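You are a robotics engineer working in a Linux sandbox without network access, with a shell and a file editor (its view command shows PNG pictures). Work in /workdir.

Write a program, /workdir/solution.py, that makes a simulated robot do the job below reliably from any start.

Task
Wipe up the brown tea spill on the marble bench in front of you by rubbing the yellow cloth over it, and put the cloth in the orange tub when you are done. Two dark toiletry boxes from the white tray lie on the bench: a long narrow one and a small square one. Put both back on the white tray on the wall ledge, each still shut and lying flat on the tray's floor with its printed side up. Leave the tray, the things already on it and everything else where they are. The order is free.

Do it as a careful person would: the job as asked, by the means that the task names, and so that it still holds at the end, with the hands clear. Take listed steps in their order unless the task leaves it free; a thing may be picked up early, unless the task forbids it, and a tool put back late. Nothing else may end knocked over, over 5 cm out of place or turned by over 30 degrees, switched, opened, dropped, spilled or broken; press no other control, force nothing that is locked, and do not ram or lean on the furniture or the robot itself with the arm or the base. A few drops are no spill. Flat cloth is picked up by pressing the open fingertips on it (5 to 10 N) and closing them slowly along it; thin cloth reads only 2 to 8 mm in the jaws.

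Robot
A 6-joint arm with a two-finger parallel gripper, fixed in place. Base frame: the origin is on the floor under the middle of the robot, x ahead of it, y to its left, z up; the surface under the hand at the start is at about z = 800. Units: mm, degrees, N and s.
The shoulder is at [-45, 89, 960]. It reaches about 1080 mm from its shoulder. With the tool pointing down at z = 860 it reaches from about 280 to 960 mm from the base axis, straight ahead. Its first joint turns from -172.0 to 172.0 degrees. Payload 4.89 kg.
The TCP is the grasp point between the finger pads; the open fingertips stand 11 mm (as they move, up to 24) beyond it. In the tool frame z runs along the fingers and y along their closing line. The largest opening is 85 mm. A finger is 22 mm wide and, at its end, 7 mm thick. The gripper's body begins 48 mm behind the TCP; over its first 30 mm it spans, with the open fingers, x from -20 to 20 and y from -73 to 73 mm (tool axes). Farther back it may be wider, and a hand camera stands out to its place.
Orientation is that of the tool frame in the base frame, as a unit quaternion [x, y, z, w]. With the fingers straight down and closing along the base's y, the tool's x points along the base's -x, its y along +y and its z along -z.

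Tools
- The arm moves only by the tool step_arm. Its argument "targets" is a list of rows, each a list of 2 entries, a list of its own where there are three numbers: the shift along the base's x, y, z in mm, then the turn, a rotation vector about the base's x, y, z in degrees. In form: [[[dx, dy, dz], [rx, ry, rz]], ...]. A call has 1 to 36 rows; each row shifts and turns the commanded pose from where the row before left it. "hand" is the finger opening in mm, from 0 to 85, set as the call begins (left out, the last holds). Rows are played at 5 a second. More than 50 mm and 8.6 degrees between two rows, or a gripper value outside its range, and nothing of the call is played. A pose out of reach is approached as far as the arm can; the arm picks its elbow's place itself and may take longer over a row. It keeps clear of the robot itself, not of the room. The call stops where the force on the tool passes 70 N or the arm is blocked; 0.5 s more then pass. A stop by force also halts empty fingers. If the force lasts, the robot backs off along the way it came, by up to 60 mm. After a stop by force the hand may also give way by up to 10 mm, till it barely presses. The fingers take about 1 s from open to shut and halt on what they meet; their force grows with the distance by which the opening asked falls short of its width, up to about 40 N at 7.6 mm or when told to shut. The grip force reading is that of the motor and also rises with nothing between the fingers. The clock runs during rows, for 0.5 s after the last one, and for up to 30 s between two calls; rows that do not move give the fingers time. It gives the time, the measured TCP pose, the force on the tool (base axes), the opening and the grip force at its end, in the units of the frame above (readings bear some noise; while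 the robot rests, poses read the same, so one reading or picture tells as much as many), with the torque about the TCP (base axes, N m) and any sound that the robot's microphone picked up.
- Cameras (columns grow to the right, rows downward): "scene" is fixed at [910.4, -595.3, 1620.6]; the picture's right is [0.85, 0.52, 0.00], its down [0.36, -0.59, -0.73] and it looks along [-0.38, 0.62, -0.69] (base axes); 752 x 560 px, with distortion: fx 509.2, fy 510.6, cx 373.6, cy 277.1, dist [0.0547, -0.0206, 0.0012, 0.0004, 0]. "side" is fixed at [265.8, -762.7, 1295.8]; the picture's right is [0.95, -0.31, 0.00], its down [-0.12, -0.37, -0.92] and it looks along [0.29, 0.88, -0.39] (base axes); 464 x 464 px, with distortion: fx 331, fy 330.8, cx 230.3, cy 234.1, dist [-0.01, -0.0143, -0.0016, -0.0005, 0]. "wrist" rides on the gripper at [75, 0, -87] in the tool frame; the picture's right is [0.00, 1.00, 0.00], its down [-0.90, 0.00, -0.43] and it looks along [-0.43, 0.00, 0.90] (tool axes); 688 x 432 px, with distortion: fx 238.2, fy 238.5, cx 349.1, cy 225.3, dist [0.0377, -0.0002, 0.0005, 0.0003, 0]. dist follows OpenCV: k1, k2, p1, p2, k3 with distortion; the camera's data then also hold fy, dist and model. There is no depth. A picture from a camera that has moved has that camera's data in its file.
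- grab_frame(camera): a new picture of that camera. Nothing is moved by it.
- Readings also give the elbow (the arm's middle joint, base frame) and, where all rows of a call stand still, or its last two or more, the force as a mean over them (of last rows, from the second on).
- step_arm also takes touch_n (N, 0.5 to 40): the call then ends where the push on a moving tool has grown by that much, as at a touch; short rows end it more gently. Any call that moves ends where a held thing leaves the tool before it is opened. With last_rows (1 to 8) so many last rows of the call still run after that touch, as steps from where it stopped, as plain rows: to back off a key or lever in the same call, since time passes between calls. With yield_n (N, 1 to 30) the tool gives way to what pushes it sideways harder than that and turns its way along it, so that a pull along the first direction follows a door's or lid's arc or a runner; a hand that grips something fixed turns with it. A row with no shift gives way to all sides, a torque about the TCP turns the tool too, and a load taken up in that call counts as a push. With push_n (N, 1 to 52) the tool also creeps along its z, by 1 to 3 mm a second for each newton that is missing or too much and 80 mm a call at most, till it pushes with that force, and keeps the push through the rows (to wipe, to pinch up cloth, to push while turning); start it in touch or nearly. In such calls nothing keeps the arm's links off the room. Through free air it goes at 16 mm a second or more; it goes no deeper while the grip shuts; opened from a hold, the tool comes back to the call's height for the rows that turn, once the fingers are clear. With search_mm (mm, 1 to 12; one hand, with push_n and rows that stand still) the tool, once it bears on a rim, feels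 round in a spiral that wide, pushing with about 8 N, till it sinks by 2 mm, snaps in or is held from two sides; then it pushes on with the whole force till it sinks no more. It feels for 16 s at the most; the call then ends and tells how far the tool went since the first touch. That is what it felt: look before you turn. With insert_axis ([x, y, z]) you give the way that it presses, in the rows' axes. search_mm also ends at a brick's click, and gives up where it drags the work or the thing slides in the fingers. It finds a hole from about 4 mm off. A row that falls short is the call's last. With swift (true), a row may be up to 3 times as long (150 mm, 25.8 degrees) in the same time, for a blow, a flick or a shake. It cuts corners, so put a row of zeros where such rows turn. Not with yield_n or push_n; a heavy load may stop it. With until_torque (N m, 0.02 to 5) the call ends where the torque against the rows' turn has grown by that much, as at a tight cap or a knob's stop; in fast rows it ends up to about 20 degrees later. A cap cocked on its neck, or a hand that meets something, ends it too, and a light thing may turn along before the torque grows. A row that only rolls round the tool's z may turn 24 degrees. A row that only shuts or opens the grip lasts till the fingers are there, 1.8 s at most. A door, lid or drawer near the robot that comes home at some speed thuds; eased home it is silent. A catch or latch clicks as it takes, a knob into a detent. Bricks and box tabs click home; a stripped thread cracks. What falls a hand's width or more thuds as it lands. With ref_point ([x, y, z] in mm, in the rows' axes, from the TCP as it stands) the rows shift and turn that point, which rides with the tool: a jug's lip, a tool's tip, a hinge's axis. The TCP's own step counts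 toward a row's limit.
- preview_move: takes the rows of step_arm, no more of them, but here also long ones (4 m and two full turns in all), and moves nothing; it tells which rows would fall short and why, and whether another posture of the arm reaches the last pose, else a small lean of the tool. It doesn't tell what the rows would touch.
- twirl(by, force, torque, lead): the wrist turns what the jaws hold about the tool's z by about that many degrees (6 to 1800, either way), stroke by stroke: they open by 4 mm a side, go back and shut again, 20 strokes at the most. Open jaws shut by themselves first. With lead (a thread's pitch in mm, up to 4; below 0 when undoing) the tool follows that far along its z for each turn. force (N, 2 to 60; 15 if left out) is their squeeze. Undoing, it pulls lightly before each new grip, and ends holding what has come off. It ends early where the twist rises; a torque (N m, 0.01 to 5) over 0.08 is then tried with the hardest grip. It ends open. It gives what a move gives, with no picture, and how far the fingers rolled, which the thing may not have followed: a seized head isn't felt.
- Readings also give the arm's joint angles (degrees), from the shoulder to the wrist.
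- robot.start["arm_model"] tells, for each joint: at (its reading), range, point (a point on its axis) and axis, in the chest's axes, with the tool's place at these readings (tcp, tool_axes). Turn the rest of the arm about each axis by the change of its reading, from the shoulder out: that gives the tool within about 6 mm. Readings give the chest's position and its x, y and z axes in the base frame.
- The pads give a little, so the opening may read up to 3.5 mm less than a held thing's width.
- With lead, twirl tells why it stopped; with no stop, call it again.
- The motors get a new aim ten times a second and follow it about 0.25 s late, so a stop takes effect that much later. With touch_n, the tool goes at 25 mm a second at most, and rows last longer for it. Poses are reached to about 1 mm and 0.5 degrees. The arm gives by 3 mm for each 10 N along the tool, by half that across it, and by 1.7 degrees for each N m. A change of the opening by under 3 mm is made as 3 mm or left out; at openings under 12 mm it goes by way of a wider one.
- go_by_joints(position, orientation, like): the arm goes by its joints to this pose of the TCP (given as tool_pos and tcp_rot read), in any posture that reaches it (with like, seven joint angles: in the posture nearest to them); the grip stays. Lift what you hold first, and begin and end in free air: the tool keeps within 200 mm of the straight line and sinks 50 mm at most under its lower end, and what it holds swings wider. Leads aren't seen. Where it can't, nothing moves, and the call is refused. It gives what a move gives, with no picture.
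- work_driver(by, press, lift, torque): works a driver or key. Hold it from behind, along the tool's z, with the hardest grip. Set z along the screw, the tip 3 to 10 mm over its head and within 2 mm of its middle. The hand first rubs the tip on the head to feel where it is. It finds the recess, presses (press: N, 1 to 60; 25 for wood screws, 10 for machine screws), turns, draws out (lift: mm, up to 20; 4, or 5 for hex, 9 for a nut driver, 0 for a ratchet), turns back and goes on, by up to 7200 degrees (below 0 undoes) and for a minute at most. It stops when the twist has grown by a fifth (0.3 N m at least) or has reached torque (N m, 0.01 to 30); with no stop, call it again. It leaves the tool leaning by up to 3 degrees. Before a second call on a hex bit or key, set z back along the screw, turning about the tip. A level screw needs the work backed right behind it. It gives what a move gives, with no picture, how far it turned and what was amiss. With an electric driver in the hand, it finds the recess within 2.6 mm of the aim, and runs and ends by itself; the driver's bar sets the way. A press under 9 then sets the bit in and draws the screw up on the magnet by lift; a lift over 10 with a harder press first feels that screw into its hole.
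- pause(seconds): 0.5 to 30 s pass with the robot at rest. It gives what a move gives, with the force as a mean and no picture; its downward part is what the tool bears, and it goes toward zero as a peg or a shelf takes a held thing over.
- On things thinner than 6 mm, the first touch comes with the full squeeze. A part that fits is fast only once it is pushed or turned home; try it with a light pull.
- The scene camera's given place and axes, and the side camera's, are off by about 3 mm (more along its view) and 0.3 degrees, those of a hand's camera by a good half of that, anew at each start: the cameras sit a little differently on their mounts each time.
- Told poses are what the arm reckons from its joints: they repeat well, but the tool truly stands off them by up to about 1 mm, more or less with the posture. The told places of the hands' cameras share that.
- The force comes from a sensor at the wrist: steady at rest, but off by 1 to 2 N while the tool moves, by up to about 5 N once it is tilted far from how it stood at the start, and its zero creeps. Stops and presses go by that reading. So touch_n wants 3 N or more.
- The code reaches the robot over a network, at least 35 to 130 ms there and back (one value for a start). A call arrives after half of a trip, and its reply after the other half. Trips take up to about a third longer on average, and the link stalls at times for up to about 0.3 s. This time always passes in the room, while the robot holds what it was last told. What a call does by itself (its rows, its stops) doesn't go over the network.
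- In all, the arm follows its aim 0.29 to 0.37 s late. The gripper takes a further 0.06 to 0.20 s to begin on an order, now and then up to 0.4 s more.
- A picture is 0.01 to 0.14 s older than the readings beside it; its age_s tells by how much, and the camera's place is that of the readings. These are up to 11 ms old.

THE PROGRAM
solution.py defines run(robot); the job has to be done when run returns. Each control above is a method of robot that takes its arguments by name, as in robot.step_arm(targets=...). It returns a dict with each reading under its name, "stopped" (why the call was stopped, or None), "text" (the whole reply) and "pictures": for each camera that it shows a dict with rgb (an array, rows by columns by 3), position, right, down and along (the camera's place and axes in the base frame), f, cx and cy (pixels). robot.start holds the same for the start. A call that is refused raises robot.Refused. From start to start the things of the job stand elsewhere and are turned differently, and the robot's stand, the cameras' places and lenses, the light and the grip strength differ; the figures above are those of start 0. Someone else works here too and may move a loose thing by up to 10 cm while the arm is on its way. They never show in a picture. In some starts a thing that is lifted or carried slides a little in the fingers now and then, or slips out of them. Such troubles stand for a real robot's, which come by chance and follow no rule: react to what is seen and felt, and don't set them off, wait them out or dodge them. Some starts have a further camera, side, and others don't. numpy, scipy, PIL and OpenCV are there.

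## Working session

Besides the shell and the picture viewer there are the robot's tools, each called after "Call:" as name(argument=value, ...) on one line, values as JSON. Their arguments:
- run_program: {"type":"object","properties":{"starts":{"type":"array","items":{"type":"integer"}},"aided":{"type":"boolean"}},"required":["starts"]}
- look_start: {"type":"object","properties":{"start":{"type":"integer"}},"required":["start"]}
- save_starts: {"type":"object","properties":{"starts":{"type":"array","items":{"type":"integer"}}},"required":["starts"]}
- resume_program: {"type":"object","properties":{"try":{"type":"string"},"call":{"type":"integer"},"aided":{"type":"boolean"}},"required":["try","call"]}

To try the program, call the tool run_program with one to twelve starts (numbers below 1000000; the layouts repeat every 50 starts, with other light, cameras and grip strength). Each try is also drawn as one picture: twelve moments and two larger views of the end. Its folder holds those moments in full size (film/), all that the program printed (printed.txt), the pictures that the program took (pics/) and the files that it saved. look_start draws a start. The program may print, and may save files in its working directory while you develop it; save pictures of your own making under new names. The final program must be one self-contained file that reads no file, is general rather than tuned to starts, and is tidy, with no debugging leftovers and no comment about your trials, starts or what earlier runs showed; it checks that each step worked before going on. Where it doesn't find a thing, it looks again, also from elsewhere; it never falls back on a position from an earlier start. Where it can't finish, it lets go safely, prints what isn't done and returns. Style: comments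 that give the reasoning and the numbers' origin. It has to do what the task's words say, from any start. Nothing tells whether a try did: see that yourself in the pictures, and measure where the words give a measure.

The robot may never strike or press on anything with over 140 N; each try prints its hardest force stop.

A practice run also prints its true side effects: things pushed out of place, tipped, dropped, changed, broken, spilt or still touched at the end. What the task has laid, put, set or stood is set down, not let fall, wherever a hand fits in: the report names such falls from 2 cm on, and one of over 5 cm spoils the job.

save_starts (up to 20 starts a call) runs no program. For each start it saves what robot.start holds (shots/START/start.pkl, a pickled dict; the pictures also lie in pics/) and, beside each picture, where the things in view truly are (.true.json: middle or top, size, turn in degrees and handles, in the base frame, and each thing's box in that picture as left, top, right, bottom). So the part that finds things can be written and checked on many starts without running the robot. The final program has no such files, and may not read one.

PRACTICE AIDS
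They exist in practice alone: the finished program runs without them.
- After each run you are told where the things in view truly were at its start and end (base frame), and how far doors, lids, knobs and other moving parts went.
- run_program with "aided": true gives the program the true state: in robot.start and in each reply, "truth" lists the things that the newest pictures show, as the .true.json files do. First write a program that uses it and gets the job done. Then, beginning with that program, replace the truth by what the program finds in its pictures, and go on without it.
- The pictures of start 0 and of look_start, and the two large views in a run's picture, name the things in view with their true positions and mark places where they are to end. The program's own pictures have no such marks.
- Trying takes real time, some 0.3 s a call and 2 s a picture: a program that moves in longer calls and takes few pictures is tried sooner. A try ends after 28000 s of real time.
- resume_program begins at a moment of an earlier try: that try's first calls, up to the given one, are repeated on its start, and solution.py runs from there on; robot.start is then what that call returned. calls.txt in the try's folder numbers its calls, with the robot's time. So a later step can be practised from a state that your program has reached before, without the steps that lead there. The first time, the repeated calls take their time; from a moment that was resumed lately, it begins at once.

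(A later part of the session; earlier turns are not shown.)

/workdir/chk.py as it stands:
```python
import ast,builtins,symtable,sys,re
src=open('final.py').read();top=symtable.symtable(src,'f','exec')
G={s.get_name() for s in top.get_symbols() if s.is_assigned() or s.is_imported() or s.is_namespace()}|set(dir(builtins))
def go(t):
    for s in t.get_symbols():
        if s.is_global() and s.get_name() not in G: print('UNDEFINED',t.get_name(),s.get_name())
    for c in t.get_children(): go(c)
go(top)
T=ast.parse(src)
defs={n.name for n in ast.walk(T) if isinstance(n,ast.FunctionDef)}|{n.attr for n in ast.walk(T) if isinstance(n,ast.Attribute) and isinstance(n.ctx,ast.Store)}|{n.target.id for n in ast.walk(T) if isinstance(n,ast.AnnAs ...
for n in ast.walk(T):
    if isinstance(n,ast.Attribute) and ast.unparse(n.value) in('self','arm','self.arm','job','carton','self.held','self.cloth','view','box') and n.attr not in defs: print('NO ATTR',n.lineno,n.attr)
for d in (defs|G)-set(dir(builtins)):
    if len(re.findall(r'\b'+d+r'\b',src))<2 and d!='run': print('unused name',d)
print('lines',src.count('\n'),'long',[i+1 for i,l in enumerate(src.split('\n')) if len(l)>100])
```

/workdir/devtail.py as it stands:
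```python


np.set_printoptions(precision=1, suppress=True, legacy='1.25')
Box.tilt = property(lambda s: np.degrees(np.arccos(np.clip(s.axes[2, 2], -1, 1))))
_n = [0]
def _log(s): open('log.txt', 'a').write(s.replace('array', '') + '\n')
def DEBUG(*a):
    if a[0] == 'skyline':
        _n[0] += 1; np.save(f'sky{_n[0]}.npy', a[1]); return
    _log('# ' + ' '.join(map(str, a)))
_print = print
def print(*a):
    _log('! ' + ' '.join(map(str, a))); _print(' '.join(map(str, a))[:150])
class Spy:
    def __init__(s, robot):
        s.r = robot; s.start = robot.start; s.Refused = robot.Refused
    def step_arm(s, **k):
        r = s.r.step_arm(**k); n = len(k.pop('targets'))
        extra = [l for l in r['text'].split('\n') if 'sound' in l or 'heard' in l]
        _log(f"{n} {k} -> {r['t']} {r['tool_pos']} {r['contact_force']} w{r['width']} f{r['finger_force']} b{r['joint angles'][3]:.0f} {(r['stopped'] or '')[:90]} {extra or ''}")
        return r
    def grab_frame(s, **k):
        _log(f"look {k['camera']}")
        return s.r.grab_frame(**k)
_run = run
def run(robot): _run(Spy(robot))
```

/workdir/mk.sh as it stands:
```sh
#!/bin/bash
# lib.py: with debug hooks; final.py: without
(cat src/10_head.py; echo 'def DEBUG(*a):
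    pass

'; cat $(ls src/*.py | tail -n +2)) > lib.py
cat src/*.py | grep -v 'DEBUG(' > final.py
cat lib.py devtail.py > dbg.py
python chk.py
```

```bash
cd /workdir && grep '# lies' runs/0{0[5-9],1,2}*/log.txt | awk '$(NF-1)<19' | sed 's/runs.//; s/.log.txt:# lies//' | cut -c1-110 | awk '{k=$1 $2; if(c[k]++<2) print}'; grep '# hover' runs/0{09,1,2}*/log.txt | grep -E '\[(0\.[0-6 ]|[01]\.[0-9 ] 0\.[0-6 ])[^[]*$' | cut -c6-90
```

```text
005_start1 square box [894.5 160.1 806.1] [-1.7  0.7 -4.9] 2 1.0 17 -4
006_start10 long box [1005.   -45.4  810.8] [ 0.5 -0.9 -2.2] 11 0.88 13 1
006_start10 square box [1002.2   41.5  809.2] [ 0.9  0.1 -1.8] 1 0.99 18 -1
006_start2 long box [931.2 115.3 810.9] [ 1.  -0.8 -2.1] 10 0.88 15 0
006_start3 long box [932.4 117.1 812.2] [-0.  -0.9 -0.8] 5 0.92 14 1
006_start6 long box [939.8  -3.6 811.7] [ 0.9  0.3 -1.3] 4 0.87 16 0
006_start8 square box [912.9  84.5 810. ] [ 0.5  0.1 -1. ] 1 0.89 13 -1
006_start9 square box [938.5  56.3 809.7] [-0.3 -1.6 -1.3] 4 0.9 17 1
007_start11 long box [973.7 199.2 811.8] [ 0.4 -0.9 -1.2] 6 0.97 15 1
007_start11 square box [921.7 128.5 811.4] [ 0.5 -0.4  0.4] 3 0.95 15 2
007_start12 long box [937.   -8.3 811.9] [-0.7 -1.2 -1.1] 2 0.94 15 0
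007_start12 square box [878.7 -52.2 810.7] [ 0.4 -2.4 -0.3] 1 0.91 14 0
007_start13 square box [914.7 148.5 809.7] [ 0.5 -0.7 -1.3] 3 1.0 17 0
007_start14 square box [959.4  32.6 808.7] [ 0.8  1.1 -2.3] 3 0.98 17 0
007_start15 long box [1036.4  -70.7  811.8] [-0.3 -0.  -1.2] 14 0.99 11 3
007_start16 square box [ 960.  -112.5  810. ] [-1.5 -1.2 -1. ] 4 0.92 17 1
007_start17 square box [888.8 -22.3 809. ] [-0.7 -0.4 -2. ] 4 0.76 17 0
007_start18 square box [862.9 102.8 810. ] [ 0.5  0.6 -1. ] 1 0.91 17 -1
009_start19 square box [987.1 -33.6 809.7] [ 0.6 -1.3 -1.3] 2 [1.  0.9] 16 0
010_start20 long box [996.9  13.3 812.6] [-0.5  0.8 -0.4] 2 [0.9 1. ] 13 1
010_start20 square box [928.2  46.2 809.9] [-0.1 -0.3 -1.1] 2 [0.9 0.8] 12 0
010_start20 long box [996.9  13.4 812.5] [ 0.1  1.3 -0.5] 3 [1. 1.] 13 1
010_start22 long box [975.7 111.7 811. ] [ 1.8 -1.2 -2. ] 6 [0.9 0.9] 18 -1
010_start22 long box [975.6 111.9 810.7] [ 1.6 -1.5 -2.3] 4 [1.  0.9] 18 -1
010_start23 long box [956.9  12.7 812.7] [-1.2  0.1 -0.3] 7 [0.9 1. ] 10 2
010_start23 square box [1034.4  -51.9  811. ] [2.  1.4 0. ] 2 [1. 1.] 14 1
010_start23 long box [956.9  12.7 812.9] [-1.2  0.6 -0.1] 8 [0.9 1. ] 10 2
010_start25 long box [989.4  25.  811.7] [ 1.9 -0.7 -1.3] 4 [1. 1.] 17 0
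010_start25 square box [929.5 -39.4 810.4] [ 0.9 -0.1 -0.6] 2 [1. 1.] 16 1
010_start25 long box [989.5  24.9 811.2] [ 2.1 -0.8 -1.8] 6 [1. 1.] 17 0
010_start26 long box [1001.7   -4.1  811.1] [ 0.9 -1.6 -1.9] 14 [1. 1.] 12 1
010_start26 square box [1021.4   96.3  809.3] [ 1.2 -1.  -1.7] 5 [1.  0.9] 16 1
010_start26 long box [1001.5   -4.1  811.2] [ 0.1 -2.1 -1.8] 13 [1. 1.] 12 2
010_start27 square box [1036.9 -197.4  809.3] [-0.  -1.5 -1.7] 1 [1. 1.] 18 -1
010_start28 long box [906.8 -91.4 811.1] [ 0.9 -0.4 -1.9] 2 [0.9 0.8] 16 -1
010_start28 square box [1001.1  -38.4  809.4] [ 2.8 -0.1 -1.6] 3 [1. 1.] 11 0
010_start28 long box [906.7 -91.7 811.3] [ 0.3 -0.6 -1.7] 8 [0.9 0.9] 14 1
010_start29 long box [906.1 113.3 811.6] [ 1.1 -2.6 -1.4] 10 [0.9 1. ] 14 2
010_start29 long box [905.7 113.1 812.4] [ 0.7 -2.7 -0.6] 10 [1. 1.] 13 3
011_start50 long box [926.6 -21.  810.6] [ 3.8 -1.1 -2.4] 13 [0.9 0.9] 13 1
011_start50 square box [984.4  39.2 809.9] [ 0.8 -1.3 -1.1] 5 [1. 1.] 18 2
011_start50 long box [926.6 -20.9 810.5] [ 3.1 -1.4 -2.5] 13 [0.8 0.9] 12 1
011_start52 long box [931.3 112.9 810. ] [ 1.6 -1.4 -3. ] 11 [0.9 1. ] 16 0
011_start52 long box [931.2 112.7 810.1] [ 1.1 -1.  -2.9] 11 [0.9 1. ] 15 0
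011_start62 long box [937.8  -6.7 812.3] [ 0.5 -0.  -0.7] 4 [0.9 1. ] 15 1
011_start62 square box [877.5 -51.3 811.6] [-0.3 -1.9  0.6] 3 [0.9 1. ] 15 2
011_start62 long box [937.6  -6.4 812.1] [ 0.3  0.3 -0.9] 4 [0.9 1. ] 15 1
012_start53 long box [904.6 115.5 813.9] [-0.8  0.3  0.9] 4 [0.7 0.9] -6 2
012_start53 long box [904.6 115.8 814.1] [ 0.1 -0.2  1.1] 4 [0.7 0.9] -6 3
012_start59 square box [938.8  39.3 809.5] [-1.1 -0.5 -1.5] 2 [0.9 1. ] 18 0
012_start53/log.txt:# hover [-1.7  1.5  0.4] -0.8 [0.7 0.6]
012_start53/log.txt:# hover [-1.7 -3.2  5.8] -0.5 [0.4 0.9]
012_start53/log.txt:# hover [-1.4  1.5  5.3] 0.2 [0.6 1. ]
012_start53/log.txt:# hover [-1.6  1.6  4.3] 0.1 [0.6 1. ]
018_start101/log.txt:# hover [  1.4  14.3 -10.1] -0.2 [0.5 1. ]
018_start101/log.txt:# hover [0. 0. 0.] 0.0 [0. 0.]
018_start107/log.txt:# hover [19.1 -1.8  0. ] -15.5 [0.  0.4]
018_start107/log.txt:# hover [0. 0. 0.] 0.0 [0. 0.]
```

```bash
cd /workdir && grep -n -A1 'inside = -outside' runs/010_start23/solution.py runs/021_start35/solution.py | grep inside\ =; grep -h '# lies' runs/021*/log.txt | awk '{print $(NF-1)}' | sort -n | tr '\n' ' '
```

```text
runs/021_start35/solution.py:1374:        inside = -outside(self.tray.to_own(box.corners()), TRAY, TRAY_CORNER).max()
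21 21 22 22 23 23 24 24 24 24 25 25 30 30 31 32 33 33 
```

```bash
cd /workdir && ./mk.sh && cp dbg.py solution.py
```

```text
lines 1413 long []
```

Call:
run_program(starts=[152,153,155,156,158,160,161,165,167,168,172,177])

```text
start 152: the program ran to its end; ended at 247 s after 120 calls; force stops 0; side effects: none; picture: runs/022_start152/film.png
truly, at the start (base frame, mm): microfibre cloth middle [325.0, 502.0, 811.0], its own corners [[240.0, 532.0, 803.0], [247.0, 515.0, 806.0], [234.0, 503.0, 804.0], [242.0, 528.0, 821.0]], 30% lying open; cleaning tub middle [643.0, 541.0, 841.0], turned -47.0 degrees; soap box middle [520.0, -60.0, 808.0], turned -90.0 degrees; amenity tray middle [962.0, 122.0, 808.0], turned -89.0 degrees; dental kit box middle [380.0, -100.0, 810.0], turned -90.0 degrees; nail brush middle [545.0, 180.0, 817.0], turned -96.0 degrees; basin plug middle [540.0, 265.0, 813.0], turned -90.0 degrees; toilet cloth middle [523.0, 359.0, 812.0], its own corners [[476.0, 417.0, 803.0], [471.0, 407.0, 808.0], [455.0, 399.0, 810.0], [474.0, 416.0, 820.0]], 28% lying open; sponge middle [630.0, 195.0, 816.0]; glass cloth middle [595.0, 53.0, 811.0], its own corners [[534.0, 114.0, 803.0], [530.0, 104.0, 808.0], [516.0, 95.0, 811.0], [537.0, 115.0, 818.0]], 28% lying open; dental kit box flap middle [380.0, -4.0, 810.0], turned to 0.0 degrees (shut 0.0, open 88.0); soap box flap middle [520.0, -33.0, 808.0], turned to 0.0 degrees (shut 0.0, open 88.0)
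truly, at the end (base frame, mm): microfibre cloth middle [686.0, 497.0, 826.0], its own corners [[643.0, 498.0, 808.0], [617.0, 511.0, 813.0], [603.0, 498.0, 813.0], [613.0, 522.0, 829.0]], 25% lying open; cleaning tub middle [643.0, 541.0, 841.0], turned -47.0 degrees; soap box middle [984.0, 45.0, 811.0], turned -7.0 degrees; amenity tray middle [962.0, 122.0, 808.0], turned -89.0 degrees; dental kit box middle [930.0, 122.0, 813.0], turned 84.0 degrees; dental kit box flap middle [920.0, 26.0, 813.0], turned to 0.0 degrees (shut 0.0, open 88.0); soap box flap middle [957.0, 48.0, 811.0], turned to 0.0 degrees (shut 0.0, open 88.0); shower cap box middle [1012.0, 144.0, 811.0], turned -94.0 degrees; fan switch middle [1073.0, 175.0, 1313.0], turned to -9.0 degrees (shut -9.0, open 9.0); shampoo miniature middle [1004.0, 239.0, 813.0], turned -89.0 degrees; light switch middle [1073.0, 203.0, 1315.0], turned to 9.0 degrees (shut -9.0, open 9.0); lid middle [1026.0, 239.0, 813.0], turned -89.0 degrees; sponge middle [630.0, 195.0, 816.0]; glass cloth middle [595.0, 53.0, 811.0], its own corners [[534.0, 114.0, 803.0], [530.0, 104.0, 808.0], [516.0, 95.0, 811.0], [537.0, 115.0, 818.0]], 28% lying open; lid middle [640.0, -130.0, 849.0], turned -90.0 degrees; nail brush middle [545.0, 180.0, 817.0], turned -96.0 degrees
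truly, parts that move: dental kit box flap turns from 0 (shut) to 88 (open) degrees: 0 at the start, 0 to 0 on the way, 0 at the end; soap box flap turns from 0 (shut) to 88 (open) degrees: 0 at the start, 0 to 0 on the way, 0 at the end; spray trigger turns from 0 (shut) to 20 (open) degrees: -0 at the start, -0 to -0 on the way, -0 at the end; basin tap lever turns from 0 (shut) to 25 (open) degrees: -0 at the start, -0 to -0 on the way, -0 at the end; tap collar turns from -45 (shut) to 45 (open) degrees: -0 at the start, -0 to -0 on the way, -0 at the end; fan switch turns from -9 (shut) to 9 (open) degrees: -9 at the start, -9 to -9 on the way, -9 at the end; light switch turns from -9 (shut) to 9 (open) degrees: 9 at the start, 9 to 9 on the way, 9 at the end; shower cap box flap turns from 0 (shut) to 88 (open) degrees: 0 at the start, 0 to 0 on the way, 0 at the end
All done.

start 153: the program ran to its end; ended at 238 s after 120 calls; force stops 0; side effects: none; picture: runs/022_start153/film.png
truly, at the start (base frame, mm): microfibre cloth middle [325.0, 502.0, 811.0], its own corners [[240.0, 532.0, 803.0], [247.0, 515.0, 806.0], [234.0, 503.0, 804.0], [242.0, 528.0, 821.0]], 30% lying open; cleaning tub middle [643.0, 541.0, 841.0], turned -47.0 degrees; soap box middle [520.0, -60.0, 808.0], turned -90.0 degrees; amenity tray middle [973.0, 135.0, 808.0], turned -93.0 degrees; dental kit box middle [380.0, -100.0, 810.0], turned -90.0 degrees; lid middle [640.0, -130.0, 849.0], turned -90.0 degrees; glass cloth middle [595.0, 53.0, 811.0], its own corners [[534.0, 114.0, 803.0], [530.0, 104.0, 808.0], [516.0, 95.0, 811.0], [537.0, 115.0, 818.0]], 28% lying open; soap box flap middle [520.0, -33.0, 808.0], turned to 0.0 degrees (shut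 0.0, open 88.0); lid middle [635.0, -170.0, 849.0], turned -90.0 degrees; bath gel miniature middle [640.0, -130.0, 827.0], turned -90.0 degrees; soap wrapper middle [584.0, -119.0, 807.0], its own corners [[555.0, -94.0, 800.0], [554.0, -143.0, 800.0], [614.0, -144.0, 800.0], [615.0, -95.0, 800.0]], 70% lying open; tumbler middle [545.0, -180.0, 846.0], turned -90.0 degrees; lotion miniature middle [635.0, -170.0, 827.0], turned -90.0 degrees; nail brush middle [545.0, 180.0, 817.0], turned -96.0 degrees; dental kit box flap middle [380.0, -4.0, 810.0], turned to 0.0 degrees (shut 0.0, open 88.0); sponge middle [630.0, 195.0, 816.0]
truly, at the end (base frame, mm): microfibre cloth middle [691.0, 502.0, 827.0], its own corners [[643.0, 498.0, 808.0], [639.0, 493.0, 813.0], [608.0, 506.0, 808.0], [621.0, 526.0, 811.0]], 23% lying open; cleaning tub middle [643.0, 541.0, 841.0], turned -47.0 degrees; soap box middle [990.0, 74.0, 811.0], turned 4.0 degrees; amenity tray middle [973.0, 135.0, 808.0], turned -93.0 degrees; dental kit box middle [931.0, 120.0, 813.0], turned 87.0 degrees; soap box flap middle [963.0, 73.0, 811.0], turned to 0.0 degrees (shut 0.0, open 88.0); shower cap box middle [1025.0, 153.0, 811.0], turned -98.0 degrees; fan switch middle [1073.0, 175.0, 1313.0], turned to -9.0 degrees (shut -9.0, open 9.0); shower cap box flap middle [1028.0, 179.0, 811.0], turned to 0.0 degrees (shut 0.0, open 88.0); light switch middle [1073.0, 203.0, 1315.0], turned to 9.0 degrees (shut -9.0, open 9.0); shampoo miniature middle [1024.0, 248.0, 813.0], turned -93.0 degrees; lid middle [1046.0, 246.0, 813.0], turned -93.0 degrees; sponge middle [630.0, 195.0, 816.0]; glass cloth middle [595.0, 53.0, 811.0], its own corners [[534.0, 114.0, 803.0], [530.0, 104.0, 808.0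], [516.0, 95.0, 811.0], [537.0, 115.0, 818.0]], 28% lying open; lid middle [640.0, -130.0, 849.0], turned -90.0 degrees; nail brush middle [545.0, 180.0, 817.0], turned -96.0 degrees
truly, parts that move: soap box flap turns from 0 (shut) to 88 (open) degrees: 0 at the start, 0 to 0 on the way, 0 at the end; dental kit box flap turns from 0 (shut) to 88 (open) degrees: 0 at the start, 0 to 0 on the way, 0 at the end; spray trigger turns from 0 (shut) to 20 (open) degrees: -0 at the start, -0 to -0 on the way, -0 at the end; basin tap lever turns from 0 (shut) to 25 (open) degrees: -0 at the start, -0 to -0 on the way, -0 at the end; tap collar turns from -45 (shut) to 45 (open) degrees: -0 at the start, -0 to -0 on the way, -0 at the end; fan switch turns from -9 (shut) to 9 (open) degrees: -9 at the start, -9 to -9 on the way, -9 at the end; shower cap box flap turns from 0 (shut) to 88 (open) degrees: 0 at the start, 0 to 0 on the way, 0 at the end; light switch turns from -9 (shut) to 9 (open) degrees: 9 at the start, 9 to 9 on the way, 9 at the end
All done.

start 155: the program ran to its end; ended at 239 s after 120 calls; force stops 0; side effects: none; picture: runs/022_start155/film.png
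truly, at the start (base frame, mm): microfibre cloth middle [375.0, 452.0, 811.0], its own corners [[290.0, 481.0, 803.0], [297.0, 464.0, 806.0], [284.0, 453.0, 804.0], [292.0, 478.0, 821.0]], 30% lying open; cleaning tub middle [694.0, 491.0, 841.0], turned -47.0 degrees; soap box middle [570.0, -110.0, 808.0], turned -90.0 degrees; amenity tray middle [1033.0, -29.0, 808.0], turned -92.0 degrees; dental kit box middle [430.0, -150.0, 810.0], turned -90.0 degrees; toilet cloth middle [573.0, 309.0, 812.0], its own corners [[526.0, 366.0, 803.0], [521.0, 357.0, 808.0], [505.0, 349.0, 810.0], [524.0, 366.0, 820.0]], 28% lying open; spray cleaner middle [634.0, 605.0, 927.0], turned 90.0 degrees
truly, at the end (base frame, mm): microfibre cloth middle [738.0, 444.0, 828.0], its own corners [[692.0, 436.0, 808.0], [691.0, 433.0, 813.0], [661.0, 446.0, 808.0], [669.0, 467.0, 812.0]], 22% lying open; cleaning tub middle [694.0, 491.0, 841.0], turned -47.0 degrees; soap box middle [1064.0, -86.0, 811.0], turned -93.0 degrees; amenity tray middle [1033.0, -29.0, 808.0], turned -92.0 degrees; dental kit box middle [1003.0, -44.0, 813.0], turned -92.0 degrees; soap box flap middle [1065.0, -59.0, 811.0], turned to 0.0 degrees (shut 0.0, open 88.0); lid middle [690.0, -180.0, 849.0], turned -90.0 degrees; shower cap box middle [1084.0, -10.0, 811.0], turned -97.0 degrees; glass cloth middle [645.0, 3.0, 811.0], its own corners [[584.0, 64.0, 803.0], [580.0, 53.0, 808.0], [566.0, 44.0, 811.0], [587.0, 65.0, 818.0]], 28% lying open; shampoo miniature middle [1081.0, 85.0, 813.0], turned -92.0 degrees; bath gel miniature middle [690.0, -180.0, 827.0], turned -90.0 degrees; lid middle [685.0, -220.0, 849.0], turned -90.0 degrees; sponge middle [680.0, 145.0, 816.0]; lid middle [1103.0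, 84.0, 813.0], turned -92.0 degrees; fan switch middle [1123.0, 125.0, 1313.0], turned to -9.0 degrees (shut -9.0, open 9.0); lotion miniature middle [685.0, -220.0, 827.0], turned -90.0 degrees
truly, parts that move: dental kit box flap turns from 0 (shut) to 88 (open) degrees: 0 at the start, 0 to 0 on the way, 0 at the end; soap box flap turns from 0 (shut) to 88 (open) degrees: 0 at the start, 0 to 0 on the way, 0 at the end; spray trigger turns from 0 (shut) to 20 (open) degrees: -0 at the start, -0 to -0 on the way, -0 at the end; basin tap lever turns from 0 (shut) to 25 (open) degrees: -0 at the start, -0 to -0 on the way, -0 at the end; tap collar turns from -45 (shut) to 45 (open) degrees: -0 at the start, -0 to -0 on the way, -0 at the end; fan switch turns from -9 (shut) to 9 (open) degrees: -9 at the start, -9 to -9 on the way, -9 at the end; light switch turns from -9 (shut) to 9 (open) degrees: 9 at the start, 9 to 9 on the way, 9 at the end; shower cap box flap turns from 0 (shut) to 88 (open) degrees: 0 at the start, 0 to 0 on the way, 0 at the end
All done.

start 156: the program ran to its end; ended at 238 s after 120 calls; force stops 0; side effects: none; picture: runs/022_start156/film.png
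truly, at the start (base frame, mm): microfibre cloth middle [325.0, 402.0, 811.0], its own corners [[240.0, 432.0, 803.0], [247.0, 415.0, 806.0], [234.0, 403.0, 804.0], [242.0, 428.0, 821.0]], 30% lying open; cleaning tub middle [643.0, 441.0, 841.0], turned -47.0 degrees; soap box middle [520.0, -160.0, 808.0], turned -90.0 degrees; amenity tray middle [954.0, 27.0, 808.0], turned -3.0 degrees; dental kit box middle [380.0, -200.0, 810.0], turned -90.0 degrees; measuring jug middle [576.0, -380.0, 873.0], turned 180.0 degrees; tumbler middle [545.0, -280.0, 846.0], turned -90.0 degrees; lid middle [635.0, -270.0, 849.0], turned -90.0 degrees; lid middle [640.0, -230.0, 849.0], turned -90.0 degrees; lotion miniature middle [635.0, -270.0, 827.0], turned -90.0 degrees; soap wrapper middle [584.0, -219.0, 807.0], its own corners [[555.0, -194.0, 800.0], [554.0, -243.0, 800.0], [614.0, -244.0, 800.0], [615.0, -195.0, 800.0]], 70% lying open; bath gel miniature middle [640.0, -230.0, 827.0], turned -90.0 degrees; soap wrapper middle [652.0, -311.0, 807.0], its own corners [[630.0, -343.0, 800.0], [679.0, -339.0, 800.0], [673.0, -279.0, 800.0], [625.0, -283.0, 800.0]], 69% lying open; soap box flap middle [520.0, -133.0, 808.0], turned to 0.0 degrees (shut 0.0, open 88.0); dental kit box flap middle [380.0, -104.0, 810.0], turned to 0.0 degrees (shut 0.0, open 88.0); glass cloth middle [595.0, -47.0, 811.0], its own corners [[534.0, 14.0, 803.0], [530.0, 4.0, 808.0], [516.0, -5.0, 811.0], [537.0, 15.0, 818.0]], 28% lying open
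truly, at the end (base frame, mm): microfibre cloth middle [698.0, 398.0, 829.0], its own corners [[657.0, 385.0, 808.0], [656.0, 383.0, 814.0], [614.0, 404.0, 808.0], [627.0, 423.0, 811.0]], 23% lying open; cleaning tub middle [643.0, 441.0, 841.0], turned -47.0 degrees; soap box middle [1019.0, 46.0, 811.0], turned -123.0 degrees; amenity tray middle [954.0, 27.0, 808.0], turned -3.0 degrees; dental kit box middle [941.0, -6.0, 813.0], turned -10.0 degrees; dental kit box flap middle [846.0, 11.0, 813.0], turned to 0.0 degrees (shut 0.0, open 88.0); shampoo miniature middle [843.0, 78.0, 814.0], turned -3.0 degrees; shower cap box flap middle [911.0, 82.0, 811.0], turned to 0.0 degrees (shut 0.0, open 88.0); lid middle [844.0, 100.0, 813.0], turned -3.0 degrees; shower cap box middle [938.0, 78.0, 811.0], turned -8.0 degrees; fan switch middle [1073.0, 75.0, 1313.0], turned to -9.0 degrees (shut -9.0, open 9.0); light switch middle [1073.0, 103.0, 1315.0], turned to 9.0 degrees (shut -9.0, open 9.0); sponge middle [630.0, 95.0, 816.0]; glass cloth middle [595.0, -47.0, 811.0], its own corners [[534.0, 14.0, 803.0], [530.0, 4.0, 808.0], [516.0, -5.0, 811.0], [537.0, 15.0, 818.0]], 28% lying open; nail brush middle [545.0, 80.0, 817.0], turned -96.0 degrees; lid middle [640.0, -230.0, 849.0], turned -90.0 degrees
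truly, parts that move: soap box flap turns from 0 (shut) to 88 (open) degrees: 0 at the start, -0.1 to 0 on the way, 0 at the end; dental kit box flap turns from 0 (shut) to 88 (open) degrees: 0 at the start, 0 to 0 on the way, 0 at the end; spray trigger turns from 0 (shut) to 20 (open) degrees: -0 at the start, -0 to -0 on the way, -0 at the end; basin tap lever turns from 0 (shut) to 25 (open) degrees: -0 at the start, -0 to -0 on the way, -0 at the end; shower cap box flap turns from 0 (shut) to 88 (open) degrees: 0 at the start, 0 to 0 on the way, 0 at the end; fan switch turns from -9 (shut) to 9 (open) degrees: -9 at the start, -9 to -9 on the way, -9 at the end; light switch turns from -9 (shut) to 9 (open) degrees: 9 at the start, 9 to 9 on the way, 9 at the end
All done.

start 158: the program ran to its end; ended at 241 s after 120 calls; force stops 0; side effects: none; picture: runs/022_start158/film.png
truly, at the start (base frame, mm): microfibre cloth middle [325.0, 452.0, 811.0], its own corners [[240.0, 482.0, 803.0], [247.0, 464.0, 806.0], [234.0, 453.0, 804.0], [242.0, 478.0, 821.0]], 30% lying open; cleaning tub middle [644.0, 491.0, 841.0], turned -47.0 degrees; soap box middle [520.0, -110.0, 808.0], turned -90.0 degrees; amenity tray middle [965.0, 16.0, 808.0], turned 101.0 degrees; dental kit box middle [380.0, -150.0, 810.0], turned -90.0 degrees; tumbler middle [545.0, -230.0, 846.0], turned -90.0 degrees; measuring jug middle [576.0, -330.0, 873.0], turned 180.0 degrees; lid middle [635.0, -220.0, 849.0], turned -90.0 degrees; lid middle [640.0, -180.0, 849.0], turned -90.0 degrees; dental kit box flap middle [380.0, -54.0, 810.0], turned to 0.0 degrees (shut 0.0, open 88.0); soap box flap middle [520.0, -83.0, 808.0], turned to 0.0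 degrees (shut 0.0, open 88.0); soap wrapper middle [584.0, -169.0, 807.0], its own corners [[555.0, -144.0, 800.0], [554.0, -193.0, 800.0], [614.0, -194.0, 800.0], [615.0, -146.0, 800.0]], 70% lying open; lotion miniature middle [635.0, -220.0, 827.0], turned -90.0 degrees; bath gel miniature middle [640.0, -180.0, 827.0], turned -90.0 degrees; soap wrapper middle [652.0, -261.0, 807.0], its own corners [[630.0, -293.0, 800.0], [679.0, -289.0, 800.0], [673.0, -229.0, 800.0], [625.0, -233.0, 800.0]], 69% lying open; glass cloth middle [595.0, 3.0, 811.0], its own corners [[534.0, 64.0, 803.0], [530.0, 53.0, 808.0], [516.0, 44.0, 811.0], [537.0, 65.0, 818.0]], 28% lying open
truly, at the end (base frame, mm): microfibre cloth middle [684.0, 463.0, 825.0], its own corners [[638.0, 466.0, 808.0], [614.0, 480.0, 814.0], [600.0, 467.0, 814.0], [611.0, 491.0, 830.0]], 25% lying open; cleaning tub middle [644.0, 491.0, 841.0], turned -47.0 degrees; soap box middle [917.0, 87.0, 811.0], turned -79.0 degrees; amenity tray middle [965.0, 16.0, 808.0], turned 101.0 degrees; dental kit box middle [982.0, 37.0, 813.0], turned -79.0 degrees; shower cap box middle [919.0, -14.0, 811.0], turned 96.0 degrees; shower cap box flap middle [922.0, -41.0, 811.0], turned to 0.0 degrees (shut 0.0, open 88.0); lid middle [921.0, -110.0, 813.0], turned 101.0 degrees; soap box flap middle [912.0, 113.0, 811.0], turned to 0.0 degrees (shut 0.0, open 88.0); shampoo miniature middle [944.0, -106.0, 814.0], turned 101.0 degrees; dental kit box flap middle [964.0, 131.0, 813.0], turned to 0.0 degrees (shut 0.0, open 88.0); fan switch middle [1073.0, 125.0, 1313.0], turned to -9.0 degrees (shut -9.0, open 9.0); light switch middle [1073.0, 153.0, 1315.0], turned to 9.0 degrees (shut -9.0, open 9.0); lid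 middle [640.0, -180.0, 849.0], turned -90.0 degrees; glass cloth middle [595.0, 3.0, 811.0], its own corners [[534.0, 64.0, 803.0], [530.0, 53.0, 808.0], [516.0, 44.0, 811.0], [537.0, 65.0, 818.0]], 28% lying open; sponge middle [630.0, 145.0, 816.0]
truly, parts that move: dental kit box flap turns from 0 (shut) to 88 (open) degrees: 0 at the start, 0 to 0 on the way, 0 at the end; soap box flap turns from 0 (shut) to 88 (open) degrees: 0 at the start, -0.1 to 0 on the way, 0 at the end; spray trigger turns from 0 (shut) to 20 (open) degrees: -0 at the start, -0 to -0 on the way, -0 at the end; basin tap lever turns from 0 (shut) to 25 (open) degrees: -0 at the start, -0 to -0 on the way, -0 at the end; tap collar turns from -45 (shut) to 45 (open) degrees: -0 at the start, -0 to -0 on the way, -0 at the end; shower cap box flap turns from 0 (shut) to 88 (open) degrees: 0 at the start, 0 to 0 on the way, 0 at the end; fan switch turns from -9 (shut) to 9 (open) degrees: -9 at the start, -9 to -9 on the way, -9 at the end; light switch turns from -9 (shut) to 9 (open) degrees: 9 at the start, 9 to 9 on the way, 9 at the end
All done.

start 160: the program ran to its end; ended at 249 s after 120 calls; force stops 0; side effects: none; picture: runs/022_start160/film.png
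truly, at the start (base frame, mm): microfibre cloth middle [375.0, 452.0, 811.0], its own corners [[290.0, 481.0, 803.0], [297.0, 464.0, 806.0], [284.0, 453.0, 804.0], [292.0, 478.0, 821.0]], 30% lying open; cleaning tub middle [694.0, 491.0, 841.0], turned -47.0 degrees; soap box middle [570.0, -110.0, 808.0], turned -90.0 degrees; amenity tray middle [992.0, -30.0, 808.0], turned 59.0 degrees; dental kit box middle [430.0, -150.0, 810.0], turned -90.0 degrees; toilet cloth middle [573.0, 309.0, 812.0], its own corners [[526.0, 366.0, 803.0], [521.0, 357.0, 808.0], [505.0, 349.0, 810.0], [524.0, 366.0, 820.0]], 28% lying open; basin plug middle [590.0, 215.0, 813.0], turned -90.0 degrees; nail brush middle [595.0, 130.0, 817.0], turned -96.0 degrees; dental kit box flap middle [430.0, -54.0, 810.0], turned to 0.0 degrees (shut 0.0, open 88.0); sponge middle [680.0, 145.0, 816.0]
truly, at the end (base frame, mm): microfibre cloth middle [736.0, 443.0, 829.0], its own corners [[695.0, 428.0, 808.0], [694.0, 431.0, 812.0], [657.0, 448.0, 808.0], [668.0, 463.0, 811.0]], 22% lying open; cleaning tub middle [694.0, 491.0, 841.0], turned -47.0 degrees; soap box middle [1008.0, 50.0, 811.0], turned -31.0 degrees; amenity tray middle [992.0, -30.0, 808.0], turned 59.0 degrees; dental kit box middle [1005.0, -47.0, 813.0], turned 45.0 degrees; shower cap box flap middle [922.0, -44.0, 811.0], turned to 0.0 degrees (shut 0.0, open 88.0); shower cap box middle [938.0, -22.0, 811.0], turned 54.0 degrees; lid middle [875.0, -95.0, 813.0], turned 59.0 degrees; shampoo miniature middle [894.0, -106.0, 813.0], turned 59.0 degrees; dental kit box flap middle [936.0, -115.0, 813.0], turned to 0.0 degrees (shut 0.0, open 88.0); soap box flap middle [985.0, 64.0, 811.0], turned to 0.0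 degrees (shut 0.0, open 88.0); lid middle [690.0, -180.0, 849.0], turned -90.0 degrees; glass cloth middle [645.0, 3.0, 811.0], its own corners [[584.0, 64.0, 803.0], [580.0, 53.0, 808.0], [566.0, 44.0, 811.0], [587.0, 65.0, 818.0]], 28% lying open; bath gel miniature middle [690.0, -180.0, 827.0], turned -90.0 degrees; lid middle [685.0, -220.0, 849.0], turned -90.0 degrees; sponge middle [680.0, 145.0, 816.0]
truly, parts that move: dental kit box flap turns from 0 (shut) to 88 (open) degrees: 0 at the start, 0 to 0 on the way, 0 at the end; spray trigger turns from 0 (shut) to 20 (open) degrees: -0 at the start, -0 to -0 on the way, -0 at the end; soap box flap turns from 0 (shut) to 88 (open) degrees: 0 at the start, 0 to 0 on the way, 0 at the end; basin tap lever turns from 0 (shut) to 25 (open) degrees: -0 at the start, -0 to -0 on the way, -0 at the end; shower cap box flap turns from 0 (shut) to 88 (open) degrees: 0 at the start, 0 to 0 on the way, 0 at the end; fan switch turns from -9 (shut) to 9 (open) degrees: -9 at the start, -9 to -9 on the way, -9 at the end; light switch turns from -9 (shut) to 9 (open) degrees: 9 at the start, 9 to 9 on the way, 9 at the end; hose stop cock turns from 0 (shut) to 90 (open) degrees: 0 at the start, 0 to 0 on the way, 0 at the end
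All done.

start 161: the program ran to its end; ended at 236 s after 120 calls; force stops 0; side effects: none; picture: runs/022_start161/film.png
truly, at the start (base frame, mm): microfibre cloth middle [375.0, 502.0, 811.0], its own corners [[290.0, 532.0, 803.0], [297.0, 515.0, 806.0], [284.0, 503.0, 804.0], [292.0, 528.0, 821.0]], 30% lying open; cleaning tub middle [693.0, 541.0, 841.0], turned -47.0 degrees; soap box middle [570.0, -60.0, 808.0], turned -90.0 degrees; amenity tray middle [995.0, 171.0, 808.0], turned -173.0 degrees; dental kit box middle [430.0, -100.0, 810.0], turned -90.0 degrees; glass cloth middle [645.0, 53.0, 811.0], its own corners [[584.0, 114.0, 803.0], [580.0, 104.0, 808.0], [566.0, 95.0, 811.0], [587.0, 115.0, 818.0]], 28% lying open; nail brush middle [595.0, 180.0, 817.0], turned -96.0 degrees; soap box flap middle [570.0, -33.0, 808.0], turned to 0.0 degrees (shut 0.0, open 88.0); sponge middle [680.0, 195.0, 816.0]; lid middle [690.0, -130.0, 849.0], turned -90.0 degrees; dental kit box flap middle [430.0, -4.0, 810.0], turned to 0.0 degrees (shut 0.0, open 88.0); soap wrapper middle [634.0, -119.0, 807.0], its own corners [[605.0, -94.0, 800.0], [604.0, -143.0, 800.0], [664.0, -144.0, 800.0], [665.0, -95.0, 800.0]], 70% lying open; lid middle [685.0, -170.0, 849.0], turned -90.0 degrees; bath gel miniature middle [690.0, -130.0, 827.0], turned -90.0 degrees; basin plug middle [590.0, 265.0, 813.0], turned -90.0 degrees; tumbler middle [595.0, -180.0, 846.0], turned -90.0 degrees
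truly, at the end (base frame, mm): microfibre cloth middle [732.0, 494.0, 825.0], its own corners [[685.0, 500.0, 808.0], [663.0, 509.0, 814.0], [649.0, 496.0, 812.0], [660.0, 519.0, 831.0]], 25% lying open; cleaning tub middle [693.0, 541.0, 841.0], turned -47.0 degrees; soap box middle [922.0, 129.0, 811.0], turned -83.0 degrees; amenity tray middle [995.0, 171.0, 808.0], turned -173.0 degrees; dental kit box middle [973.0, 199.0, 813.0], turned 7.0 degrees; dental kit box flap middle [878.0, 188.0, 813.0], turned to 0.0 degrees (shut 0.0, open 88.0); soap box flap middle [918.0, 156.0, 811.0], turned to 0.0 degrees (shut 0.0, open 88.0); sponge middle [680.0, 195.0, 816.0]; shower cap box middle [1022.0, 123.0, 811.0], turned -178.0 degrees; fan switch middle [1123.0, 175.0, 1313.0], turned to -9.0 degrees (shut -9.0, open 9.0); glass cloth middle [645.0, 53.0, 811.0], its own corners [[584.0, 114.0, 803.0], [580.0, 104.0, 808.0], [566.0, 95.0, 811.0], [587.0, 115.0, 818.0]], 28% lying open; light switch middle [1123.0, 203.0, 1315.0], turned to 9.0 degrees (shut -9.0, open 9.0); nail brush middle [595.0, 180.0, 817.0], turned -96.0 degrees; shampoo miniature middle [1115.0, 141.0, 813.0], turned -173.0 degrees; lid middle [1118.0, 119.0, 813.0], turned -173.0 degrees; basin plug middle [590.0, 265.0, 813.0], turned -90.0 degrees
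truly, parts that move: soap box flap turns from 0 (shut) to 88 (open) degrees: 0 at the start, 0 to 0 on the way, 0 at the end; dental kit box flap turns from 0 (shut) to 88 (open) degrees: 0 at the start, 0 to 0 on the way, 0 at the end; spray trigger turns from 0 (shut) to 20 (open) degrees: -0 at the start, -0 to -0 on the way, -0 at the end; basin tap lever turns from 0 (shut) to 25 (open) degrees: -0 at the start, -0 to -0 on the way, -0 at the end; tap collar turns from -45 (shut) to 45 (open) degrees: -0 at the start, -0 to -0 on the way, -0 at the end; fan switch turns from -9 (shut) to 9 (open) degrees: -9 at the start, -9 to -9 on the way, -9 at the end; light switch turns from -9 (shut) to 9 (open) degrees: 9 at the start, 9 to 9 on the way, 9 at the end; hose stop cock turns from 0 (shut) to 90 (open) degrees: 0 at the start, 0 to 0 on the way, 0 at the end
All done.

start 165: the program ran to its end; ended at 240 s after 121 calls; force stops 0; side effects: none; picture: runs/022_start165/film.png
truly, at the start (base frame, mm): microfibre cloth middle [375.0, 402.0, 811.0], its own corners [[290.0, 431.0, 803.0], [297.0, 414.0, 806.0], [284.0, 403.0, 804.0], [292.0, 428.0, 821.0]], 30% lying open; cleaning tub middle [694.0, 441.0, 841.0], turned -47.0 degrees; soap box middle [570.0, -160.0, 808.0], turned -90.0 degrees; amenity tray middle [1010.0, -40.0, 808.0], turned 71.0 degrees; dental kit box middle [430.0, -200.0, 810.0], turned -90.0 degrees; nail brush middle [595.0, 80.0, 817.0], turned -96.0 degrees; glass cloth middle [645.0, -47.0, 811.0], its own corners [[584.0, 14.0, 803.0], [580.0, 3.0, 808.0], [566.0, -6.0, 811.0], [587.0, 15.0, 818.0]], 28% lying open; soap box flap middle [570.0, -133.0, 808.0], turned to 0.0 degrees (shut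 0.0, open 88.0); dental kit box flap middle [430.0, -104.0, 810.0], turned to 0.0 degrees (shut 0.0, open 88.0); sponge middle [680.0, 95.0, 816.0]; basin plug middle [590.0, 165.0, 813.0], turned -90.0 degrees; lid middle [690.0, -230.0, 849.0], turned -90.0 degrees; soap wrapper middle [634.0, -219.0, 807.0], its own corners [[605.0, -194.0, 800.0], [604.0, -243.0, 800.0], [664.0, -244.0, 800.0], [665.0, -196.0, 800.0]], 70% lying open; bath gel miniature middle [690.0, -230.0, 827.0], turned -90.0 degrees; tumbler middle [595.0, -280.0, 846.0], turned -90.0 degrees; lid middle [685.0, -270.0, 849.0], turned -90.0 degrees
truly, at the end (base frame, mm): microfibre cloth middle [738.0, 391.0, 829.0], its own corners [[699.0, 378.0, 808.0], [677.0, 403.0, 808.0], [659.0, 392.0, 809.0], [669.0, 412.0, 814.0]], 22% lying open; cleaning tub middle [694.0, 441.0, 841.0], turned -47.0 degrees; soap box middle [1017.0, 31.0, 811.0], turned -27.0 degrees; amenity tray middle [1010.0, -40.0, 808.0], turned 71.0 degrees; dental kit box middle [1038.0, -70.0, 813.0], turned 64.0 degrees; shower cap box flap middle [945.0, -68.0, 811.0], turned to 0.0 degrees (shut 0.0, open 88.0); shower cap box middle [956.0, -43.0, 811.0], turned 66.0 degrees; lid middle [909.0, -127.0, 813.0], turned 71.0 degrees; shampoo miniature middle [930.0, -135.0, 814.0], turned 71.0 degrees; soap box flap middle [993.0, 43.0, 811.0], turned to 0.0 degrees (shut 0.0, open 88.0); dental kit box flap middle [996.0, -156.0, 813.0], turned to 0.0 degrees (shut 0.0, open 88.0); sponge middle [680.0, 95.0, 816.0]; glass cloth middle [645.0, -47.0, 811.0], its own corners [[584.0, 14.0, 803.0], [580.0, 3.0, 808.0], [566.0, -6.0, 811.0], [587.0, 15.0, 818.0]], 28% lying open; lid middle [690.0, -230.0, 849.0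], turned -90.0 degrees; fan switch middle [1123.0, 75.0, 1313.0], turned to -9.0 degrees (shut -9.0, open 9.0); light switch middle [1123.0, 103.0, 1315.0], turned to 9.0 degrees (shut -9.0, open 9.0)
truly, parts that move: soap box flap turns from 0 (shut) to 88 (open) degrees: 0 at the start, 0 to 0 on the way, 0 at the end; dental kit box flap turns from 0 (shut) to 88 (open) degrees: 0 at the start, 0 to 0 on the way, 0 at the end; spray trigger turns from 0 (shut) to 20 (open) degrees: -0 at the start, -0 to -0 on the way, -0 at the end; basin tap lever turns from 0 (shut) to 25 (open) degrees: -0 at the start, -0 to -0 on the way, -0 at the end; tap collar turns from -45 (shut) to 45 (open) degrees: -0 at the start, -0 to -0 on the way, -0 at the end; shower cap box flap turns from 0 (shut) to 88 (open) degrees: 0 at the start, 0 to 0 on the way, 0 at the end; fan switch turns from -9 (shut) to 9 (open) degrees: -9 at the start, -9 to -9 on the way, -9 at the end; light switch turns from -9 (shut) to 9 (open) degrees: 9 at the start, 9 to 9 on the way, 9 at the end
All done.

start 167: the program ran to its end; ended at 245 s after 120 calls; force stops 0; side effects: none; picture: runs/022_start167/film.png
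truly, at the start (base frame, mm): microfibre cloth middle [325.0, 402.0, 811.0], its own corners [[240.0, 432.0, 803.0], [247.0, 414.0, 806.0], [234.0, 403.0, 804.0], [242.0, 428.0, 821.0]], 30% lying open; cleaning tub middle [644.0, 441.0, 841.0], turned -47.0 degrees; soap box middle [520.0, -160.0, 808.0], turned -90.0 degrees; amenity tray middle [950.0, -51.0, 808.0], turned 128.0 degrees; dental kit box middle [380.0, -200.0, 810.0], turned -90.0 degrees; lid middle [640.0, -230.0, 849.0], turned -90.0 degrees; soap box flap middle [520.0, -133.0, 808.0], turned to 0.0 degrees (shut 0.0, open 88.0); glass cloth middle [595.0, -47.0, 811.0], its own corners [[534.0, 14.0, 803.0], [530.0, 3.0, 808.0], [516.0, -6.0, 811.0], [537.0, 15.0, 818.0]], 28% lying open; lid middle [635.0, -270.0, 849.0], turned -90.0 degrees; soap wrapper middle [584.0, -219.0, 807.0], its own corners [[555.0, -194.0, 800.0], [554.0, -243.0, 800.0], [614.0, -244.0, 800.0], [615.0, -196.0, 800.0]], 70% lying open; bath gel miniature middle [640.0, -230.0, 827.0], turned -90.0 degrees; tumbler middle [545.0, -280.0, 846.0], turned -90.0 degrees; lotion miniature middle [635.0, -270.0, 827.0], turned -90.0 degrees; dental kit box flap middle [380.0, -104.0, 810.0], turned to 0.0 degrees (shut 0.0, open 88.0); nail brush middle [545.0, 80.0, 817.0], turned -96.0 degrees; measuring jug middle [576.0, -380.0, 873.0], turned 180.0 degrees
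truly, at the end (base frame, mm): microfibre cloth middle [683.0, 402.0, 826.0], its own corners [[638.0, 406.0, 808.0], [615.0, 419.0, 814.0], [599.0, 406.0, 814.0], [612.0, 429.0, 829.0]], 25% lying open; cleaning tub middle [644.0, 441.0, 841.0], turned -47.0 degrees; soap box middle [891.0, -21.0, 811.0], turned 38.0 degrees; amenity tray middle [950.0, -51.0, 808.0], turned 128.0 degrees; dental kit box middle [968.0, -32.0, 813.0], turned -52.0 degrees; soap box flap middle [870.0, -37.0, 811.0], turned to 0.0 degrees (shut 0.0, open 88.0); shower cap box middle [923.0, -98.0, 811.0], turned 123.0 degrees; dental kit box flap middle [909.0, 44.0, 813.0], turned to 0.0 degrees (shut 0.0, open 88.0); lid middle [968.0, -183.0, 813.0], turned 128.0 degrees; shampoo miniature middle [986.0, -170.0, 813.0], turned 128.0 degrees; fan switch middle [1073.0, 75.0, 1313.0], turned to -9.0 degrees (shut -9.0, open 9.0); light switch middle [1073.0, 103.0, 1315.0], turned to 9.0 degrees (shut -9.0, open 9.0); lid middle [640.0, -230.0, 849.0], turned -90.0 degrees; bath gel miniature middle [640.0, -230.0, 827.0], turned -90.0 degrees; glass cloth middle [595.0, -47.0, 811.0], its own corners [[534.0, 14.0, 803.0], [530.0, 3.0, 808.0], [516.0, -6.0, 811.0], [537.0, 15.0, 818.0]], 28% lying open; lid middle [635.0, -270.0, 849.0], turned -90.0 degrees
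truly, parts that move: soap box flap turns from 0 (shut) to 88 (open) degrees: 0 at the start, 0 to 0 on the way, 0 at the end; dental kit box flap turns from 0 (shut) to 88 (open) degrees: 0 at the start, 0 to 0 on the way, 0 at the end; spray trigger turns from 0 (shut) to 20 (open) degrees: -0 at the start, -0 to -0 on the way, -0 at the end; toilet lid turns from 0 (shut) to 54 (open) degrees: -0 at the start, -0 to -0 on the way, -0 at the end; basin tap lever turns from 0 (shut) to 25 (open) degrees: -0 at the start, -0 to -0 on the way, -0 at the end; tap collar turns from -45 (shut) to 45 (open) degrees: -0 at the start, -0 to -0 on the way, -0 at the end; fan switch turns from -9 (shut) to 9 (open) degrees: -9 at the start, -9 to -9 on the way, -9 at the end; light switch turns from -9 (shut) to 9 (open) degrees: 9 at the start, 9 to 9 on the way, 9 at the end
All done.

start 168: the program ran to its end; ended at 248 s after 120 calls; force stops 0; side effects: none; picture: runs/022_start168/film.png
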